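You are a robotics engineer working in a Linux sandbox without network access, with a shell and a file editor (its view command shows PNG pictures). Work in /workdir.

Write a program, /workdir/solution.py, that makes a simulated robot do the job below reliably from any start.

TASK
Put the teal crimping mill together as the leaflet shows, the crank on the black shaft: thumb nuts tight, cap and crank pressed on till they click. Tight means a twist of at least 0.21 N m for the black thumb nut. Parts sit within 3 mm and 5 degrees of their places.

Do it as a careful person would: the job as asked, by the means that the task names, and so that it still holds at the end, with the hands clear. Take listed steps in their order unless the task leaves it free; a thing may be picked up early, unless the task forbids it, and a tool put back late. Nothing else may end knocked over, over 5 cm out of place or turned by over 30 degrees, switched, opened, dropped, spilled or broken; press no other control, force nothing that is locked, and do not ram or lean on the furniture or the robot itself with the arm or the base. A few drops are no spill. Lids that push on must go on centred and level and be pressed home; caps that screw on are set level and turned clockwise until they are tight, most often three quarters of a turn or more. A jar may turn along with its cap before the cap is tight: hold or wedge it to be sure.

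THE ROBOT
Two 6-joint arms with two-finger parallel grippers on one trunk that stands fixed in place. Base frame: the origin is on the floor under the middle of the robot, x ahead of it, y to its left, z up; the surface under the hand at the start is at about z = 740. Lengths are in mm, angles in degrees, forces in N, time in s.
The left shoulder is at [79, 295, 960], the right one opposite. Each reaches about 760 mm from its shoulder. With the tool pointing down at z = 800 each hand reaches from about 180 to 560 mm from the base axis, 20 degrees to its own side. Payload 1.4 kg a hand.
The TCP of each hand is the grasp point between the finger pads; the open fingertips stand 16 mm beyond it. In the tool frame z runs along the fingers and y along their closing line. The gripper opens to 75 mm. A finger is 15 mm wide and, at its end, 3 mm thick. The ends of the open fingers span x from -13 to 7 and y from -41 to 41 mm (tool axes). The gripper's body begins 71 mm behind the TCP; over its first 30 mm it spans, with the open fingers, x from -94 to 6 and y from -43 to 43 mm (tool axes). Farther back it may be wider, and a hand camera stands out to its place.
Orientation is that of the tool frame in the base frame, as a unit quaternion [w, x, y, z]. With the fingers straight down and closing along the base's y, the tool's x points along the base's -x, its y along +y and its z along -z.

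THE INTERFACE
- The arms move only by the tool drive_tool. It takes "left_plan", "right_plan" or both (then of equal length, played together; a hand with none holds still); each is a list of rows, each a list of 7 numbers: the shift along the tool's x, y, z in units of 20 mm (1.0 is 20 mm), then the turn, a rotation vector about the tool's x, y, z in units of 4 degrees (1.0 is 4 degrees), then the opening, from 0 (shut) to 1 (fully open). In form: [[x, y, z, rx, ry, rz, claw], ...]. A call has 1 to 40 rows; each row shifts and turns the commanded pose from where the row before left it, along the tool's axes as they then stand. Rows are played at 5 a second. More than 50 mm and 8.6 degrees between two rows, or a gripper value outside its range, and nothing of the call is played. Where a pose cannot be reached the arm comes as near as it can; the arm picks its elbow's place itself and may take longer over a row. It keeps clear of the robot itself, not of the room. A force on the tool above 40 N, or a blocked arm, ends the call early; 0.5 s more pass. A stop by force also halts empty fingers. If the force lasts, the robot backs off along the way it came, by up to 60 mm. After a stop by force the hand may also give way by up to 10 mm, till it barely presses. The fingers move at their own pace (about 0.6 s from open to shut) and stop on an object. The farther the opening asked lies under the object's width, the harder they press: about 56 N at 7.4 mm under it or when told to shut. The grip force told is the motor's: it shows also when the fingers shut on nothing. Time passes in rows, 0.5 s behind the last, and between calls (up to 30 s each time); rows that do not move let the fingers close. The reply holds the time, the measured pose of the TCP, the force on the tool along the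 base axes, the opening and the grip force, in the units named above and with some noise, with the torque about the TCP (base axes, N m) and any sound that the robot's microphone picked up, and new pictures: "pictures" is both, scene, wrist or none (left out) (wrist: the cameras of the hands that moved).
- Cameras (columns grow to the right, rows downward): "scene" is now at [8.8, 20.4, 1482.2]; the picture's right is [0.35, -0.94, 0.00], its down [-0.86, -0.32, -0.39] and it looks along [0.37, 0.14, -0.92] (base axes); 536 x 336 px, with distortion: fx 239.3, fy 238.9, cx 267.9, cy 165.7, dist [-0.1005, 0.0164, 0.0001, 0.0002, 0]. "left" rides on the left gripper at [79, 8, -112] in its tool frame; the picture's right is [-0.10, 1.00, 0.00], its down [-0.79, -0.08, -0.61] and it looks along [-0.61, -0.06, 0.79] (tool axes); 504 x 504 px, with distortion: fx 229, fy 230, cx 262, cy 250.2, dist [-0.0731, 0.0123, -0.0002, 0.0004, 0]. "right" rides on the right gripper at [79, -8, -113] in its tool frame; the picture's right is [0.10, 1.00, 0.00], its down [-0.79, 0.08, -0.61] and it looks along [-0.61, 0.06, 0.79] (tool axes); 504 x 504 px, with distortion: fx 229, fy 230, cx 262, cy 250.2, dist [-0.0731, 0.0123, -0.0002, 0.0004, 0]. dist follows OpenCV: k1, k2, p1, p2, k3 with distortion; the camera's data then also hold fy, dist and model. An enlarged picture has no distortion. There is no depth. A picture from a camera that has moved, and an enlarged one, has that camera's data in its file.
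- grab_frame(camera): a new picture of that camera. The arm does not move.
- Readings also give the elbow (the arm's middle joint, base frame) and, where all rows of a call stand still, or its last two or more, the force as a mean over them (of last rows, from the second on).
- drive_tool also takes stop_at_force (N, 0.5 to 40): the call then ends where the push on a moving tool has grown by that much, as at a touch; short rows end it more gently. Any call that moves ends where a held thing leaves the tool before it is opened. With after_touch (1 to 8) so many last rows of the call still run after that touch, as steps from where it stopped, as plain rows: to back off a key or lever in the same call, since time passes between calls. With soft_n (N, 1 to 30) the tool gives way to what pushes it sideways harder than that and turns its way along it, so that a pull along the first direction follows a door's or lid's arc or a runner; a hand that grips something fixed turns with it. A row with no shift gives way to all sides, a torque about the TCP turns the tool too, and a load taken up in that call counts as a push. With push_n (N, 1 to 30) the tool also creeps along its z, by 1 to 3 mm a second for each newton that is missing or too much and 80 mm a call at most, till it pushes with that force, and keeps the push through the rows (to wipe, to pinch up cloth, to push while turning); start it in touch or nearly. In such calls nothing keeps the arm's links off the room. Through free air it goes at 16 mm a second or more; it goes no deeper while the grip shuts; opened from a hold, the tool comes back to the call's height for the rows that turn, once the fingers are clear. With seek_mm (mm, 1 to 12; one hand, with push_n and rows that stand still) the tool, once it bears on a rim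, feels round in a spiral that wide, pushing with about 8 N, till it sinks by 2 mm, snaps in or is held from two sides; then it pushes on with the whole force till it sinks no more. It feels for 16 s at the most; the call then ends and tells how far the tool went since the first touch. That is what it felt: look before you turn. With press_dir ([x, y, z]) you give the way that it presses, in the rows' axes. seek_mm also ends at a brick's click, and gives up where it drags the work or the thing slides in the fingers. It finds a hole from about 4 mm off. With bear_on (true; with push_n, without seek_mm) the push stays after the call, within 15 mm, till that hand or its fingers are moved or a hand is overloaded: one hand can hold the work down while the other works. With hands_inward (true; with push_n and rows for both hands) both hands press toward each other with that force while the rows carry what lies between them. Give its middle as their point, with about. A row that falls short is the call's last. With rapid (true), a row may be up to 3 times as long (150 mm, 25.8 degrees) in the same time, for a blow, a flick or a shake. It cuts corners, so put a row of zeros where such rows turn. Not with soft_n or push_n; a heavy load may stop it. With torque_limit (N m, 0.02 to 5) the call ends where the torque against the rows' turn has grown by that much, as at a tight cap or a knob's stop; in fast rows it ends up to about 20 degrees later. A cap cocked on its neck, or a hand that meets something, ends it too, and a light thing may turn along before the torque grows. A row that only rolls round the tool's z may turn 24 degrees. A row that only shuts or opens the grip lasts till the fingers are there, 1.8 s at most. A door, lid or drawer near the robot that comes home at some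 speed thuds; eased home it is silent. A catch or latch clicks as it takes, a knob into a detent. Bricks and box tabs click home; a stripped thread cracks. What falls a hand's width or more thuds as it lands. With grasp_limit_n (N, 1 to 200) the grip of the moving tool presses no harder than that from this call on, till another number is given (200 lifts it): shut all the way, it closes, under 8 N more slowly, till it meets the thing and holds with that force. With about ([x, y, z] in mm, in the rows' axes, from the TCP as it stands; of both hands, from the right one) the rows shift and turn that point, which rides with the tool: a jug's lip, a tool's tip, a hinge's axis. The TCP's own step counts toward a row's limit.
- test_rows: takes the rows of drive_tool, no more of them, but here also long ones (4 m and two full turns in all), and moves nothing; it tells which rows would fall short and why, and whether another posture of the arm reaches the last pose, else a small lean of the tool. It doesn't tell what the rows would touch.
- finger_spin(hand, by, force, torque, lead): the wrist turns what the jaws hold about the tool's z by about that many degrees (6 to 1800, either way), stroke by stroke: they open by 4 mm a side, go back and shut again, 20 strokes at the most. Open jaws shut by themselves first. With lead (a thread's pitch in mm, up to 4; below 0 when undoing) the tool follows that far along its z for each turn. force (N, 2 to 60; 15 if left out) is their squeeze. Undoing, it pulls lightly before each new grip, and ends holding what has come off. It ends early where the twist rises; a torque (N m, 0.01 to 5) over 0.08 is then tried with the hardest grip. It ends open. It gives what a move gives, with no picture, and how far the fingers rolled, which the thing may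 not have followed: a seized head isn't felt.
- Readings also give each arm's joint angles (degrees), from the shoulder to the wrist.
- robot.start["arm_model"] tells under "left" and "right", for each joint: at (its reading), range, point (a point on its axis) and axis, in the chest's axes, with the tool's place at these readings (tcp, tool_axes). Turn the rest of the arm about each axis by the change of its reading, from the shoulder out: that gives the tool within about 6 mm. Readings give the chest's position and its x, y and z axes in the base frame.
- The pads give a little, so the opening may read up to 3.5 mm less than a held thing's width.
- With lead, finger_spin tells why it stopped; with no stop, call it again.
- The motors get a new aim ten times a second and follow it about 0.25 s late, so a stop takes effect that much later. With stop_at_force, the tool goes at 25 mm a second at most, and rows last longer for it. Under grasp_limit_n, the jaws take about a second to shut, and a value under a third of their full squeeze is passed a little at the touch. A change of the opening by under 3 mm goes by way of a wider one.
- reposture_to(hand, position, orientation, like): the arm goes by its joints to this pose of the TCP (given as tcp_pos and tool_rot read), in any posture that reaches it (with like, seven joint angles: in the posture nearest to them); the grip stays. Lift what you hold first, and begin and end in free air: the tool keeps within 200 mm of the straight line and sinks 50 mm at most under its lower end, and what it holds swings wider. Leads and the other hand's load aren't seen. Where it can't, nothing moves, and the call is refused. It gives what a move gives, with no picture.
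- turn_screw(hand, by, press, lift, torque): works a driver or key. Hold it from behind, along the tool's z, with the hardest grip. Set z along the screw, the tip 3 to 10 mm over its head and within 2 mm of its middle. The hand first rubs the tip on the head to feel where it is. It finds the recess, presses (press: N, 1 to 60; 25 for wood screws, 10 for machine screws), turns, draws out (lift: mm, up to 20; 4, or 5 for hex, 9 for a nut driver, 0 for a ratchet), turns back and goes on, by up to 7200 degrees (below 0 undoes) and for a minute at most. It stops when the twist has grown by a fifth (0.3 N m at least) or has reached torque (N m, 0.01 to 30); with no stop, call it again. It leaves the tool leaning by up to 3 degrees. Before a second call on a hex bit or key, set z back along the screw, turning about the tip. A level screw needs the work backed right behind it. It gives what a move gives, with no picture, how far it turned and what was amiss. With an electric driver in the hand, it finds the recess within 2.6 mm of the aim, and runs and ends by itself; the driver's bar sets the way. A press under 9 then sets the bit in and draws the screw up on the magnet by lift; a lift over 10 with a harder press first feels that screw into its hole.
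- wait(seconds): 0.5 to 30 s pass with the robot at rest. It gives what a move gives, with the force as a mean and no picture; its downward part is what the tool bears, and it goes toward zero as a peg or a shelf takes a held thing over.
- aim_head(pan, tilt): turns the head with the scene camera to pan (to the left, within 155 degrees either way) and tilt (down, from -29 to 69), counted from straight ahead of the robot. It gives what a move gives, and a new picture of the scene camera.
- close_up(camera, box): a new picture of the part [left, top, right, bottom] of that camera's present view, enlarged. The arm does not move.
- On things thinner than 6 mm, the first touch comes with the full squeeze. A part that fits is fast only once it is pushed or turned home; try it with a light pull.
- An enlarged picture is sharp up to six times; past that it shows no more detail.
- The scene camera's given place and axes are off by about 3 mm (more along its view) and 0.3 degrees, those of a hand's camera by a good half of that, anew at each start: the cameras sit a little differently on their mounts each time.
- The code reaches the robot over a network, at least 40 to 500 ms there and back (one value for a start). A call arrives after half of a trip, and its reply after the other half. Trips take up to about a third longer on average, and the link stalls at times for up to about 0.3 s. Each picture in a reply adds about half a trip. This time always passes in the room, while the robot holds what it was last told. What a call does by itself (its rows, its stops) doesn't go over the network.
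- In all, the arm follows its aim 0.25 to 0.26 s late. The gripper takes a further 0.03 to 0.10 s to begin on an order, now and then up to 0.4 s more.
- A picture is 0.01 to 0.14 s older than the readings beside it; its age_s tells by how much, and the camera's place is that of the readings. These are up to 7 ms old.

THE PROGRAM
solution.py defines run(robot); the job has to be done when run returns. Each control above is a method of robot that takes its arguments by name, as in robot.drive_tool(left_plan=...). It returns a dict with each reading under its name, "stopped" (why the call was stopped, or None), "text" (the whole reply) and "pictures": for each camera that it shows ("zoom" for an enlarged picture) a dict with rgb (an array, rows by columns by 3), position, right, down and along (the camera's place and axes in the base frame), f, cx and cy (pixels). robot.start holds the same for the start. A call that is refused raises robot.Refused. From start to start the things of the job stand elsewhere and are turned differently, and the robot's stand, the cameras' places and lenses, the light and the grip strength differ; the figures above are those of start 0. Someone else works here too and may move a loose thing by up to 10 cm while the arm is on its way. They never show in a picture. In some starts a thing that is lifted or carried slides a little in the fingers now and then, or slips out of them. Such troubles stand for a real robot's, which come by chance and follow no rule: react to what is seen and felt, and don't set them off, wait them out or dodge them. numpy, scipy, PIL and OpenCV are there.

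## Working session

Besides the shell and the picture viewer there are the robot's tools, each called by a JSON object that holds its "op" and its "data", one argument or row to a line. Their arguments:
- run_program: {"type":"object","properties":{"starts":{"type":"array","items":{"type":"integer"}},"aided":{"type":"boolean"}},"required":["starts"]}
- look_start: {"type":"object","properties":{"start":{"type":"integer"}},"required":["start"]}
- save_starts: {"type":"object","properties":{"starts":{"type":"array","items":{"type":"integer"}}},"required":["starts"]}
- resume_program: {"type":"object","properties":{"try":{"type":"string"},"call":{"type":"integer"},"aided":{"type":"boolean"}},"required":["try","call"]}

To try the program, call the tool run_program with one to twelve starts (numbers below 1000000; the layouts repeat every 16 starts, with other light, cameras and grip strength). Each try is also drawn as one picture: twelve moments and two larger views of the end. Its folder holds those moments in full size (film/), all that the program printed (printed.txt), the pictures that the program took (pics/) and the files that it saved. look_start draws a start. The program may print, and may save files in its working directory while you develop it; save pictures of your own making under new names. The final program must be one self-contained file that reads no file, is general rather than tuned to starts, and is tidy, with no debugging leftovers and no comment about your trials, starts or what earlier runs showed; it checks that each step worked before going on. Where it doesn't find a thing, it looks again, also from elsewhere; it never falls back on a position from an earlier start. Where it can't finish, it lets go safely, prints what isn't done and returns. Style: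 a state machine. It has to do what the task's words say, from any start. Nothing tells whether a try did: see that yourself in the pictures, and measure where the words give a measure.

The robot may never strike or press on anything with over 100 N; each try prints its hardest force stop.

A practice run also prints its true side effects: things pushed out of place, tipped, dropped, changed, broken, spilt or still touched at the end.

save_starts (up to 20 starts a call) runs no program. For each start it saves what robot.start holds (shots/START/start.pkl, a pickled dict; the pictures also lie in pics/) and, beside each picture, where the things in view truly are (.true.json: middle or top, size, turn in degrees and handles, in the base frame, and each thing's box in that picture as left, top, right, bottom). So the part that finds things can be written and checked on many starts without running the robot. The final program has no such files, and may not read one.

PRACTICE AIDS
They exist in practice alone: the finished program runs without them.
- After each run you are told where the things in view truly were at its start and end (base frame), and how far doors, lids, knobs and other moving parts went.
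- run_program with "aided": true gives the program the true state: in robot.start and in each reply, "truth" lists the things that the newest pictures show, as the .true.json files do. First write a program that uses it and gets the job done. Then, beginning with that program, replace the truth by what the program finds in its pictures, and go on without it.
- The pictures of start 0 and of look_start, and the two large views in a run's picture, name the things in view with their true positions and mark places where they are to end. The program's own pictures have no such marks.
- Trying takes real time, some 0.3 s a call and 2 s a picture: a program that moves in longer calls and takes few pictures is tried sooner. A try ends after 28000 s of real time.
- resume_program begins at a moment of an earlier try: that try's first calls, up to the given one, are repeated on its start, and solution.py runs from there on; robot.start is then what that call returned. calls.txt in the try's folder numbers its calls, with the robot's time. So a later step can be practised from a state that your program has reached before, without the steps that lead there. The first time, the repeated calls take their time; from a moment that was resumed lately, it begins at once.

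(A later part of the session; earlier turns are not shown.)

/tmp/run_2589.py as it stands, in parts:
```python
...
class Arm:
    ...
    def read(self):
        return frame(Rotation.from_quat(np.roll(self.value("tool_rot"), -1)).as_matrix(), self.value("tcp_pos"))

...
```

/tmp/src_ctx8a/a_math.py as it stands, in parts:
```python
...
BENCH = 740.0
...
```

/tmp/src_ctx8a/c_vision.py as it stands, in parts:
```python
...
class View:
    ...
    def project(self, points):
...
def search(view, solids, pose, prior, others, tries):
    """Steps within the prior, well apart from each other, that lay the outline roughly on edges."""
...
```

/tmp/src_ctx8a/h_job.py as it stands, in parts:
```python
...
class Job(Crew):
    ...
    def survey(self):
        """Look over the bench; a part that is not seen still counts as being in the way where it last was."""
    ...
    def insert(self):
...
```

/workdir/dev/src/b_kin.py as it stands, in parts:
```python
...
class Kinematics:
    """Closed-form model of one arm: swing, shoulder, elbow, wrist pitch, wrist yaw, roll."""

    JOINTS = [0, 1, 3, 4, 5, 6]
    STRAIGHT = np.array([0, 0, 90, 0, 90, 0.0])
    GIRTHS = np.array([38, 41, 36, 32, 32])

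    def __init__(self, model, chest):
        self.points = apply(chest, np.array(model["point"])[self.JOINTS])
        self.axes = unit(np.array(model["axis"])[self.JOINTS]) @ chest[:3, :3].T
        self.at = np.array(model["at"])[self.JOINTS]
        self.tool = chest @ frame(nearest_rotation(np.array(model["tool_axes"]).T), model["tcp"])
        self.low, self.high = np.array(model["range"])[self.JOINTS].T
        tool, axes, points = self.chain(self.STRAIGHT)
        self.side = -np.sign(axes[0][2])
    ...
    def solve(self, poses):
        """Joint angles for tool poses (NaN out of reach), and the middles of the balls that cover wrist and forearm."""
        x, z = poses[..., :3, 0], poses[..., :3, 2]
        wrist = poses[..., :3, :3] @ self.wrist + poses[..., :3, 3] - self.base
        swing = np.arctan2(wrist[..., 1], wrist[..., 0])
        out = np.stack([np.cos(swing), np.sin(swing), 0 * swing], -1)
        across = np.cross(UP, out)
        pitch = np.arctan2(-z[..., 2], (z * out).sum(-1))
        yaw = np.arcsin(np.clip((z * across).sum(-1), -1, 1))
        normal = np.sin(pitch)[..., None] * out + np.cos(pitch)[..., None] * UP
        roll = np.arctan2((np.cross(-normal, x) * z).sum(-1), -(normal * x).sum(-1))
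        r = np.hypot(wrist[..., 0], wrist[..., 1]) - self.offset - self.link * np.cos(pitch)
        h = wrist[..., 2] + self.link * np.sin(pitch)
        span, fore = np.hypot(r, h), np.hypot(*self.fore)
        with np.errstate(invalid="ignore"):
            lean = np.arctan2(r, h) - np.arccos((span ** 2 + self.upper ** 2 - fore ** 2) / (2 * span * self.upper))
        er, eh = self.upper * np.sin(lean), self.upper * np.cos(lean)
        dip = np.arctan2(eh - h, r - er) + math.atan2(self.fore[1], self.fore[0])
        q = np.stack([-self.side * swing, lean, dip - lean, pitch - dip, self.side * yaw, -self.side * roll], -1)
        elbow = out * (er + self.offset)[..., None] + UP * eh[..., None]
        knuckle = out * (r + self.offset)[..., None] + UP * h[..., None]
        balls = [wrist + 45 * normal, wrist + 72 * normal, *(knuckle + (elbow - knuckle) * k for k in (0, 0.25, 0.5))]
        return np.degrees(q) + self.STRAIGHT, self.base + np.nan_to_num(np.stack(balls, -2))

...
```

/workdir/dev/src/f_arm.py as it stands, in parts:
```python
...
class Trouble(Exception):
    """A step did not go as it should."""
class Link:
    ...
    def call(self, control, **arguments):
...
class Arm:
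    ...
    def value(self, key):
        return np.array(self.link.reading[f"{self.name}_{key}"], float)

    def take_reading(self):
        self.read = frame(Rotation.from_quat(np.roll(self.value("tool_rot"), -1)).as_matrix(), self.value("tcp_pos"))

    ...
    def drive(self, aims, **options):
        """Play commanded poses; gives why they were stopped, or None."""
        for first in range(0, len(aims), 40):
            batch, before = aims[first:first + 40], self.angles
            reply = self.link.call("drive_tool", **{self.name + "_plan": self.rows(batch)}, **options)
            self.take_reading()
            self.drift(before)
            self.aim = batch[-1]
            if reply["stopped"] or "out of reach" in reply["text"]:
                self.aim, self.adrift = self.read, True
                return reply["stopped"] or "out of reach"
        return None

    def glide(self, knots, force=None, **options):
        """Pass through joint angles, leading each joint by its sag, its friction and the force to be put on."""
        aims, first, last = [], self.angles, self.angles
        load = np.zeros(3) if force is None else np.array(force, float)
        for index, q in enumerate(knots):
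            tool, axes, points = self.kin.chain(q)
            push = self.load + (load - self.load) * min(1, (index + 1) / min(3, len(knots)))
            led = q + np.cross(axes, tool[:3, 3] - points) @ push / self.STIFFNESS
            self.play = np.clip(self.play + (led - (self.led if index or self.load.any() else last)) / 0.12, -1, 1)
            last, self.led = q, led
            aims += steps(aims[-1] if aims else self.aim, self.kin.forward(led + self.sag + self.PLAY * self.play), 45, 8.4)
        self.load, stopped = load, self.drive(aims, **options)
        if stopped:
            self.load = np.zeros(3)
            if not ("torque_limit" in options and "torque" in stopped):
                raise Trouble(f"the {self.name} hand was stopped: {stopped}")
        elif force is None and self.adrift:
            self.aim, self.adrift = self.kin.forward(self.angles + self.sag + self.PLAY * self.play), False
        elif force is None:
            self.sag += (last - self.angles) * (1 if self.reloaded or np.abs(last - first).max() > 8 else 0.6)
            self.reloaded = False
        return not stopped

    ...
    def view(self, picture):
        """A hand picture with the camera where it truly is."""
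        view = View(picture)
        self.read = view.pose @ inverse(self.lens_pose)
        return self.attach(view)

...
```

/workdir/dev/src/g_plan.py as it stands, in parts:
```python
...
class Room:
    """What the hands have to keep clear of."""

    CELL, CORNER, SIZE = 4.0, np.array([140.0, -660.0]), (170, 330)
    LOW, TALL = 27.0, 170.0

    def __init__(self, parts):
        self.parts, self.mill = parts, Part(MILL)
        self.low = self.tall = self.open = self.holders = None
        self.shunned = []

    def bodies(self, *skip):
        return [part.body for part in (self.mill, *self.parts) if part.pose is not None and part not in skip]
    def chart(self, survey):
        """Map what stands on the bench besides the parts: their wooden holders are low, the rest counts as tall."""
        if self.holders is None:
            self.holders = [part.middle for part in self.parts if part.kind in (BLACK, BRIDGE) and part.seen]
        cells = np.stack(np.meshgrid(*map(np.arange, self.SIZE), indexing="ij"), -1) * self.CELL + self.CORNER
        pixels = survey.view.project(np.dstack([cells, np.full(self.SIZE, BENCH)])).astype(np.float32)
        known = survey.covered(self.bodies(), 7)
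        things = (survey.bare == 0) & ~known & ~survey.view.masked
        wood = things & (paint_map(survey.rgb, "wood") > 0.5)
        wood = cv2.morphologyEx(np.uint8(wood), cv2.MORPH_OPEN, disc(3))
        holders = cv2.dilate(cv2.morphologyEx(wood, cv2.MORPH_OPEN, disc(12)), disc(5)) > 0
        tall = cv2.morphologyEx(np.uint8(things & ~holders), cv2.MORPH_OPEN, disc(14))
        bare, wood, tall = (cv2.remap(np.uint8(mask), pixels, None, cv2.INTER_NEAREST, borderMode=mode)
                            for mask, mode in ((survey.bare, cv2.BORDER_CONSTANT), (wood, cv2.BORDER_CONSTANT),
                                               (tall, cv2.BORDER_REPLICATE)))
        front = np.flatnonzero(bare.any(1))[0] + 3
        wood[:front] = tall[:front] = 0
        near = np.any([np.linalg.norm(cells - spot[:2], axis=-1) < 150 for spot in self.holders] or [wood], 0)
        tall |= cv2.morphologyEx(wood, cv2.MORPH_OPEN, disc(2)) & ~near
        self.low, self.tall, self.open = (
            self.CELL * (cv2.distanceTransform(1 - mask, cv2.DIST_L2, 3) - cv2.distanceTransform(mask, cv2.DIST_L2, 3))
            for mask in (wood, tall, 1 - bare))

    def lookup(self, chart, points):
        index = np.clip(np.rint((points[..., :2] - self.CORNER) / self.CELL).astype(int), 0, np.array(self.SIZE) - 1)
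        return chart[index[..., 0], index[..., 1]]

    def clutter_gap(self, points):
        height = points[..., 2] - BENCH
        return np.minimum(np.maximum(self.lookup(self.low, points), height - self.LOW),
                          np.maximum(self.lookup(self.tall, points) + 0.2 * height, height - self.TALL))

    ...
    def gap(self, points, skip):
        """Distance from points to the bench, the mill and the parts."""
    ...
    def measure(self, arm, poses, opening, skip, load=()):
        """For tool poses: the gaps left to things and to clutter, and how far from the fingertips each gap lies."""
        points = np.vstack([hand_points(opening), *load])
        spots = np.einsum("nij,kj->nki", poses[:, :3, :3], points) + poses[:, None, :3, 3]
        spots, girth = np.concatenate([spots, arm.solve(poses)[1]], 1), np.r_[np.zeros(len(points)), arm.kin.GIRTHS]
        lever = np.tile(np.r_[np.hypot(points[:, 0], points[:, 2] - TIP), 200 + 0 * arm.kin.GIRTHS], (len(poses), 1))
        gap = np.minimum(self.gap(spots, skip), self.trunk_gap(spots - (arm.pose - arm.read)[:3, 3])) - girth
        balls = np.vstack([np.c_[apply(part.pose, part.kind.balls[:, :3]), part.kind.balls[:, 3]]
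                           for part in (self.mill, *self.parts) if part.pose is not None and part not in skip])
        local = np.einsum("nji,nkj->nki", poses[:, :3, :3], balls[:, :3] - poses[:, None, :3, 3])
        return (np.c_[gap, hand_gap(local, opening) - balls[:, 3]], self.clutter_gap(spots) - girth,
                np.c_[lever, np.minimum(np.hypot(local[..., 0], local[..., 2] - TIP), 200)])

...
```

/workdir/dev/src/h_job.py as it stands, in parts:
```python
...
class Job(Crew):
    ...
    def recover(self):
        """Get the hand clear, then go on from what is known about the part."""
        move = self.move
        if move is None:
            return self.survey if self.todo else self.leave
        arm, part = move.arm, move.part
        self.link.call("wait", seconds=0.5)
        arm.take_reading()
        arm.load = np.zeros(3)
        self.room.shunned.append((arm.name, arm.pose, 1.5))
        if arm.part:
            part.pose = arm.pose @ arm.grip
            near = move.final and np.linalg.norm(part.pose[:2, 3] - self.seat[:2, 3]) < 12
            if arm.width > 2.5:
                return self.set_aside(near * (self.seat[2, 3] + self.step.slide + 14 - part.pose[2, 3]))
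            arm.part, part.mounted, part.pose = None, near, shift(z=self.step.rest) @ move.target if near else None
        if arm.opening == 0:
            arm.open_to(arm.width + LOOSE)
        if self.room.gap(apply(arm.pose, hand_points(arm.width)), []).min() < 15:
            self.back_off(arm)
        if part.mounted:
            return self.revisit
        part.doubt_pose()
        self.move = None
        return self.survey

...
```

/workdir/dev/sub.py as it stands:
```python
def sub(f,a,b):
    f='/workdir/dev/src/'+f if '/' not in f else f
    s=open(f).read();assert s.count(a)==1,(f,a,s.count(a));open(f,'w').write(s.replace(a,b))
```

```bash
cd /workdir; ls runs | grep "^03"; for x in "031_start3* 486" "031_start4* 465"; do set -f; set -- $x; set +f; for f in runs/$1/trace.txt; do n=$(grep -n "^  $2 drive_ l n\(33\|28\)" $f | cut -d: -f1); [ -z "$n" ] && continue; echo "== $f"; head -n $((n+3)) $f | grep -v "sup \|truth\|off target\|likeness" | tail -n 30 | cut -c1-190; done; done
```

```text
030_start1
030_start2
030_start5
030_start6
031_start32
031_start35
031_start36
031_start39
031_start40
031_start41
031_start42
031_start43
032_start0
032_start1
032_start2
032_start3
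033_start4
033_start5
033_start6
033_start7
034_start7
035_start7
036_start5
037_start5
== runs/031_start39/trace.txt
  466 drive_ l n1  F [-2.1  1.8  0.1] w 38.6
  467 drive_ l n22  F [-1.5  1.7 -0.6] w 38.6
  468 drive_ l n1 {'grasp_limit_n': 20} F [-0.4  0.6 -0.2] w 26.3
  469 drive_ l n22 {'torque_limit': 0.12} F [ 2.  -2.2 -0.6] w 26.3
  470 drive_ l n1  F [ 0.7 -0.7 -0.7] w 38.4
  471 drive_ l n22  F [-3.2  3.8 -0.6] w 38.4
  472 drive_ l n1 {'grasp_limit_n': 20} F [-1.1  0.8 -0.7] w 27.0
  473 drive_ l n23 {'torque_limit': 0.12} F [-0.8  2.7 -0.1] w 27.2 stopped in row 15 (left hand): the torque grew by the amount asked; the commanded pose is now the measured one
tighten [473] t=1002 thumb nut (right)
  474 drive_ l n1  F [-0.1  1.2  0.2] w 38.3
  475 drive_ l n2  F [ 1.2 -1.4 -1. ] w 38.3
      residual [ 2.7 -1.1  7.9  0.2 -0.  -0.1] sag [ 0.  -1.1  0.9 -0.6  0.1 -0.3]
  476 drive_ l n1 {'grasp_limit_n': 200} F [ 1.5 -1.1  1.4] w 34.0
  !! the fingers missed the thumb nut
recover [476] t=1005 thumb nut (right)
  477 wait r n0 {'seconds': 0.5} F [ 0.4  0.8 -0.2] w 37.9
  478 drive_ l n1  F [-2.5  3.3 -0.4] w 44.0
  479 drive_ l n7  F [-0.4  0.6 -1. ] w 44.0
      residual [ 2.5  0.8 -5.8  0.8 -0.2 -3.3] sag [-0.1 -0.   0.4 -0.3 -0.1 -3.7]
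revisit [479] t=1010 thumb nut (right)
  480 drive_ l n16  F [-0.1 -0.9  0.2] w 40.3
  481 drive_ l n1  F [-1.8  1.5 -1. ] w 40.3
      height 0.8 -160
inspect [483] t=1015 thumb nut (right)
      height 0.7 -160
screw [485] t=1015 thumb nut (right)
  486 drive_ l n33  F [1.4 0.4 0.6] w 40.3
      residual [43.5  8.6  4.4 -1.2 -2.3 -0.6] sag [ 6.4  5.5 -4.2 -2.3  0.3  2.3]
  487 drive_ l n6  F [0.7 1.4 1.4] w 40.3
      residual [-3.4  3.2  6.3  0.2  0.1  0.2] sag [ 5.8  5.7 -5.2 -1.6  0.2  1.8]
== runs/031_start43/trace.txt
  444 drive_ l n1 {'grasp_limit_n': 20} F [-1.2  1.2 -0.3] w 26.5
  445 drive_ l n22 {'torque_limit': 0.12} F [-1.4  1.9  0.8] w 26.2
  446 drive_ l n1  F [-0.6  0.4 -0.6] w 38.1
  447 drive_ l n22  F [ 2.8 -1.3  0.3] w 38.1
  448 drive_ l n1 {'grasp_limit_n': 20} F [ 0.2 -1.2 -0.3] w 27.2
  449 drive_ l n22 {'torque_limit': 0.12} F [-4.7  4.4 -0.8] w 27.2
  450 drive_ l n1  F [-0.1 -0.3 -0.6] w 38.0
  451 drive_ l n22  F [-1.2  0.6 -0.4] w 38.0
  452 drive_ l n1 {'grasp_limit_n': 20} F [-0.1  0.5  0.8] w 26.5
  453 drive_ l n22 {'torque_limit': 0.12} F [ 0.7 -1.2 -1.8] w 26.5 stopped in row 14 (left hand): the torque grew by the amount asked; the commanded pose is now the measured one
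tighten [453] t=926 thumb nut (right)
  454 drive_ l n1  F [-0.4 -1.  -0.6] w 38.6
  455 drive_ l n2  F [ 1.5 -1.4 -0.4] w 38.6
      residual [ 0.2  0.3  4.9 -0.2 -0.1 -0.3] sag [-0.1 -0.4  0.7 -0.3  0.1 -0.4]
  456 drive_ l n1 {'grasp_limit_n': 200} F [ 0.8  0.3 -0.9] w 31.7
  !! the fingers missed the thumb nut
recover [456] t=928 thumb nut (right)
  457 wait r n0 {'seconds': 0.5} F [ 0.2 -0.3  0.6] w 37.9
  458 drive_ l n1  F [-1.4  1.6  0. ] w 41.5
  459 drive_ l n7  F [ 0.3 -1.8 -0.6] w 41.5
revisit [459] t=933 thumb nut (right)
  460 drive_ l n11  F [ 1.2 -2.6  1.5] w 39.4
      height 0.4 -150
inspect [462] t=936 thumb nut (right)
      height 0.5 -150
screw [464] t=936 thumb nut (right)
  465 drive_ l n28  F [1.5 1.7 2.2] w 39.4
      residual [17.7  8.2  0.5  0.1  0.1  0. ] sag [ 2.3  3.3 -2.5 -0.7  0.5  0.6]
  466 drive_ l n3  F [-2.  -1.3 -1.5] w 39.4
  467 drive_ r n40  F [1.  1.4 0.6] w 37.9
```

```bash
cd /workdir; python - <<'E'
import re,glob,numpy as np
R=[]
for f in sorted(glob.glob('runs/03[123]_*/trace.txt')):
    st='';L=open(f).read().split('\n')
    for i,l in enumerate(L):
        if re.match(r'[a-z_]+ \[',l): st=l.split()[0]
        if 'out of reach' in l or ('031' in f and st=='recover'): break
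        m=re.search(r'residual \[([^\]]*)\]',l)
        if m:
            d=np.array(m[1].split(),float);R.append((np.linalg.norm(d[:3]),d,st,f[5:16],L[i-1][:60].strip(),L[i+1][:50].strip()))
print(len(R),np.percentile([r[0] for r in R],[50,90,99]))
R=[r for r in R if not('033_start6' in r[3] and int(r[4].split()[0])>1200)]
for r in sorted(R,key=lambda r:r[1][2])[:8]+sorted(R,key=lambda r:-r[0])[:12]: print(round(r[0]),r[1][:3],*r[2:])
E
grep -n "^  38[3-8] " -A1 runs/032_start3/trace.txt | cut -c1-180
```

```text
909 [ 4.05585996  7.79341759 22.63390483]
11 [ -0.4   1.3 -10.7] shove 033_start7/ 790 drive_ r n12  F [-3.9  0.6  4.6] w 0.0 791 drive_ r n2  F [-3.5  0.2  5.1] w 0.0
11 [ -4.5  -2.3 -10.3] release 032_start1/ 248 drive_ r n7  F [ 0.5  0.7 -2. ] w 34.8 = off target [0. 0. 0. 0. 0. 0.]
11 [-4.3 -3.9 -9.5] release 032_start3/ 249 drive_ r n7  F [ 0.4  0.6 -1.8] w 34.8 = off target [0. 0. 0. 0. 0. 0.]
10 [-0.8  1.  -9.5] shove 033_start7/ 791 drive_ r n2  F [-3.5  0.2  5.1] w 0.0 !! something holds up the right hand
10 [-3.2  4.8 -8.5] release 033_start6/ 379 drive_ l n7  F [ 0.2 -0.9 -1.2] w 34.9 = off target [0. 0. 0. 0. 0. 0.]
10 [-4.1  3.  -8.2] release 032_start3/ 613 drive_ l n7  F [ 2.4 -1.9 -0.2] w 13.8 = off target [0. 0. 0. 0. 0. 0.]
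9 [-4.3 -2.1 -8. ] survey 032_start3/ 1176 drive_ r n40  F [ 0.8 -2.1  1.8] w 74.4 1177 drive_ r n2  F [0.8 0.1 1.3] w 74.4
9 [-4.3 -1.1 -7.4] examine 032_start3/ 1160 drive_ l n30  F [ 0.7  0.3 -1.1] w 74.9 1161 drive_ l n2  F [0.2 0.6 1.1] w 74.9
30 [ 13.2 -12.4  23.8] carry 032_start3/ 386 drive_ l n4  F [-1.8  1.6 -0.4] w 6.7 387 drive_ l n4  F [ 2.3 -1.5 -1.6] w 6.7
23 [ 9.5 -8.5 18.8] carry 032_start3/ 387 drive_ l n4  F [ 2.3 -1.5 -1.6] w 6.7 388 drive_ l n2  F [ 1.  -1.9  2.4] w 6.7
14 [ 6.2 -8.1  9.7] carry 032_start3/ 390 drive_ l n3  F [ 1.6 -3.  -1. ] w 6.7 391 drive_ l n2  F [-1.7  1.8 -1.5] w 6.7
13 [-3.2  9.   9.1] examine 032_start3/ 1173 drive_ r n1  F [0.9 1.  1. ] w 74.4 1174 drive_ r n2  F [-1.  -3.3 -1.3] w 74.4
13 [ 5.6 -5.7 10. ] carry 033_start6/ 358 drive_ l n24  F [-0.6  0.8 -0.8] w 28.0 359 drive_ l n2  F [-0.5 -0.5 -2.8] w 28.0
13 [ 3.3 -0.5 12.1] insert 032_start3/ 367 drive_ l n8  F [ 0.3 -0.3  5.3] w 6.8 368 drive_ l n7  F [-0.7  1.3  7.6] w 6.8
12 [ 9.6  4.6 -5.8] approach 033_start4/ 1005 drive_ r n3  F [ 5.5  2.7 -0.3] w 34.5 1006 drive_ r n6  F [1.6 1.2 0.6] w 34.5
11 [ -4.5  -2.3 -10.3] release 032_start1/ 248 drive_ r n7  F [ 0.5  0.7 -2. ] w 34.8 = off target [0. 0. 0. 0. 0. 0.]
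11 [-10.7  -4.    1. ] approach 033_start4/ 984 drive_ r n1  F [-5.8 -2.3 -0.4] w 34.6 985 drive_ r n2  F [-1.4 -2.1 -0.7] w 34.6
11 [-8.8  5.9 -3.6] survey 031_start40 552 drive_ r n30  F [ 0.8 -0.2  0.2] w 23.8 553 drive_ r n2  F [ 0.8 -0.8  0.8] w 23.8
11 [-4.3 -3.9 -9.5] release 032_start3/ 249 drive_ r n7  F [ 0.4  0.6 -1.8] w 34.8 = off target [0. 0. 0. 0. 0. 0.]
11 [4.2 4.7 8.9] carry 032_start1/ 232 drive_ r n31  F [-0.6 -0.4  0.2] w 28.2 233 drive_ r n2  F [ 1.3  1.5 -2.8] w 28.2
799:  383 drive_ l n3  F [-0.4  0.9  2.1] w 6.7
800-  !! the black shafted roller does not go into its place
--
802:  384 wait r n0 {'seconds': 0.5} F [ 0.2 -0.2  0.6] w 34.8
803:  385 drive_ l n8  F [-0.4 -1.  -1.1] w 6.7
804-    = off target [-24.5  14.9  10.    3.3   4.2  -0. ] grip [ 45.8  -0.6 -36.4   0.4  26.5  -0.2]
--
807:  386 drive_ l n4  F [-1.8  1.6 -0.4] w 6.7
808-      residual [ 13.2 -12.4  23.8  -4.   -3.7   0.8] sag [0.1 0.4 0.5 1.3 0.3 0.2]
809:  387 drive_ l n4  F [ 2.3 -1.5 -1.6] w 6.7
810-      residual [ 9.5 -8.5 18.8 -2.7 -2.6 -0.1] sag [ 0.  -0.2  0.   0.2  0.3  0. ]
811:  388 drive_ l n2  F [ 1.  -1.9  2.4] w 6.7
812-      residual [ 3.4 -1.6  6.6 -1.1 -0.6 -0.2] sag [-0.1  0.1  0.6  0.9  0.   0. ]
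```

```bash
cd /workdir; python - <<'E'
import sys;sys.path.insert(0,'/workdir/dev')
from sub import sub
sub('b_kin.py','''and the middles of the balls that cover wrist and forearm."""''','''and the middles of balls that cover the arm from its wrist on."""''')
sub('b_kin.py','''        balls = [wrist + 45 * normal, wrist + 72 * normal, *(knuckle + (elbow - knuckle) * k for k in (0, 0.25, 0.5))]
''','''        balls = [wrist + 45 * normal, wrist + 72 * normal, *(knuckle + (elbow - knuckle) * k for k in (0, 0.25, 0.5)),
                 *(elbow * k for k in (0.4, 0.2, 0))]
''')
sub('b_kin.py','''    GIRTHS = np.array([38, 41, 36, 32, 32])
''','''    GIRTHS, UPPER_GIRTH = np.array([38, 41, 36, 32, 32]), 54
''')
sub('g_plan.py','''        spots, girth = np.concatenate([spots, arm.solve(poses)[1]], 1), np.r_[np.zeros(len(points)), arm.kin.GIRTHS]
''','''        limb, upper = np.split(arm.solve(poses)[1], [len(arm.kin.GIRTHS)], 1)
        own = np.linalg.norm(spots[:, :, None] - upper[:, None], axis=-1).min(2) - arm.kin.UPPER_GIRTH
        spots, girth = np.concatenate([spots, limb], 1), np.r_[np.zeros(len(points)), arm.kin.GIRTHS]
''')
sub('g_plan.py','''- girth
        balls = np.vstack''','''- girth
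        gap[:, :len(points)] = np.minimum(gap[:, :len(points)], own)
        balls = np.vstack''')
sub('g_plan.py','''        return np.minimum(np.maximum(self.lookup(self.low, points), height - self.LOW),
                          np.maximum''','''        low = np.maximum(self.lookup(self.low, points), height - self.LOW)
        return np.minimum(np.where((low < 0) & (height < self.BOARD), 4 * low, low),
                          np.maximum''')
sub('g_plan.py','''    LOW, TALL = 27.0, 170.0''','''    BOARD, LOW, TALL = 12.0, 27.0, 170.0''')
sub('g_plan.py','''        pixels = survey.view.project(np.dstack([cells, np.full(self.SIZE, BENCH)])).astype(np.float32)
''','''        pixels, raised = (survey.view.project(np.dstack([cells, np.full(self.SIZE, height)])).astype(np.float32)
                          for height in (BENCH, BENCH + self.BOARD))
''')
sub('g_plan.py','''        bare, wood, tall = (cv2.remap(np.uint8(mask), pixels, None, cv2.INTER_NEAREST, borderMode=mode)
                            for mask, mode in ((survey.bare, cv2.BORDER_CONSTANT), (wood, cv2.BORDER_CONSTANT),
                                               (tall, cv2.BORDER_REPLICATE)))
''','''        bare = cv2.remap(np.uint8(survey.bare), pixels, None, cv2.INTER_NEAREST)
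        wood = cv2.remap(wood, pixels, None, cv2.INTER_NEAREST) & cv2.remap(wood, raised, None, cv2.INTER_NEAREST)
        tall = cv2.remap(tall, pixels, None, cv2.INTER_NEAREST, borderMode=cv2.BORDER_REPLICATE)
''')
sub('f_arm.py','''            if reply["stopped"] or "out of reach" in reply["text"]:
                self.aim, self.adrift = self.read, True
                return reply["stopped"] or "out of reach"
        return None
''','''            if reply["stopped"] or "out of reach" in reply["text"]:
                self.aim, self.adrift = self.read, True
                return reply["stopped"] or self.stay()
            if "leant on" in reply["text"]:
                return "the arm leant on something"
        return None

    def stay(self):
        """Make the measured pose the commanded one, after a row that fell short."""
        self.link.call("reposture_to", hand=self.name, position=self.value("tcp_pos").tolist(),
                       orientation=self.value("tool_rot").tolist(), like=self.value("joint angles").tolist())
        self.take_reading()
        return "out of reach"
''')
sub('f_arm.py','''        elif force is None:
            self.sag +=''','''        elif force is None:
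            if self.read[2, 3] - tool[2, 3] > 14:
                raise Trouble(f"something holds up the {self.name} hand")
            self.sag +=''')
sub('h_job.py','''self.room.shunned.append((arm.name, arm.pose, 1.5))''','''self.room.shunned.append((arm.name, arm.pose, 1 + self.troubles / 2))''')
E
grep -n "^examine \[\(666\|715\|736\)" -A22 runs/033_start7/trace.txt | grep -v "drive_\|sup " | cut -c1-170
```

```text
1385:examine [666] t=1290 gear (right)
1387-      residual [ 0.  -2.1  3.8 -0.2 -0.4  0.3] sag [-0.2 -0.2  0.1 -0.1  0.1 -0.5]
1400-      likeness 0.20/116 0.56/97
1401-    truth [378.0, 5.0, 843.0] tilt 0 yaw -136.0 z [835.0, 851.0]
1402-    truth [269.0, -160.0, 751.0] tilt 118 yaw -61.0 z [732.0, 771.0]
1403-    believed [ 490.3 -369.2  754.9] tilt 97  propped 
1404-plan [669] t=1309 gear (right)
1405-    6.9 right final lean 60 w 18   from [ 490.3 -377.2  755.9] to [375.2 -20.2 835. ] 50
1406-approach [671] t=1309 gear (right)
--
1512:examine [715] t=1379 gear (right)
1527-      likeness 0.21/117 0.54/96
1528-    truth [378.0, 5.0, 843.0] tilt 0 yaw -136.0 z [835.0, 851.0]
1529-    truth [269.0, -160.0, 751.0] tilt 118 yaw -61.0 z [732.0, 771.0]
1530-    believed [ 492.8 -365.4  755. ] tilt 97  propped 
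1531-plan [718] t=1400 gear (right)
1532-    6.7 right final lean 60 w 18   from [ 492.9 -373.4  755.9] to [375.2 -20.2 835. ] 50
1533-approach [720] t=1400 gear (right)
--
1566:examine [736] t=1429 gear (right)
1568-      residual [ 0.1 -2.4  3.3 -0.  -0.1  0.2] sag [-0.3  0.1 -0.3  0.2 -0.1 -0.3]
1582-      likeness 0.22/117 0.64/94
1583-    truth [378.0, 5.0, 843.0] tilt 0 yaw -136.0 z [835.0, 851.0]
1584-    truth [269.0, -160.0, 751.0] tilt 118 yaw -61.0 z [732.0, 771.0]
1585-    believed [ 525.  -367.9  755. ] tilt 94  propped 
1586-plan [739] t=1448 gear (right)
1587-    4.9 right final lean 60 w 18   from [ 525.  -375.8  755.5] to [375.2 -20.2 835. ] 50
1588-approach [741] t=1448 gear (right)
```

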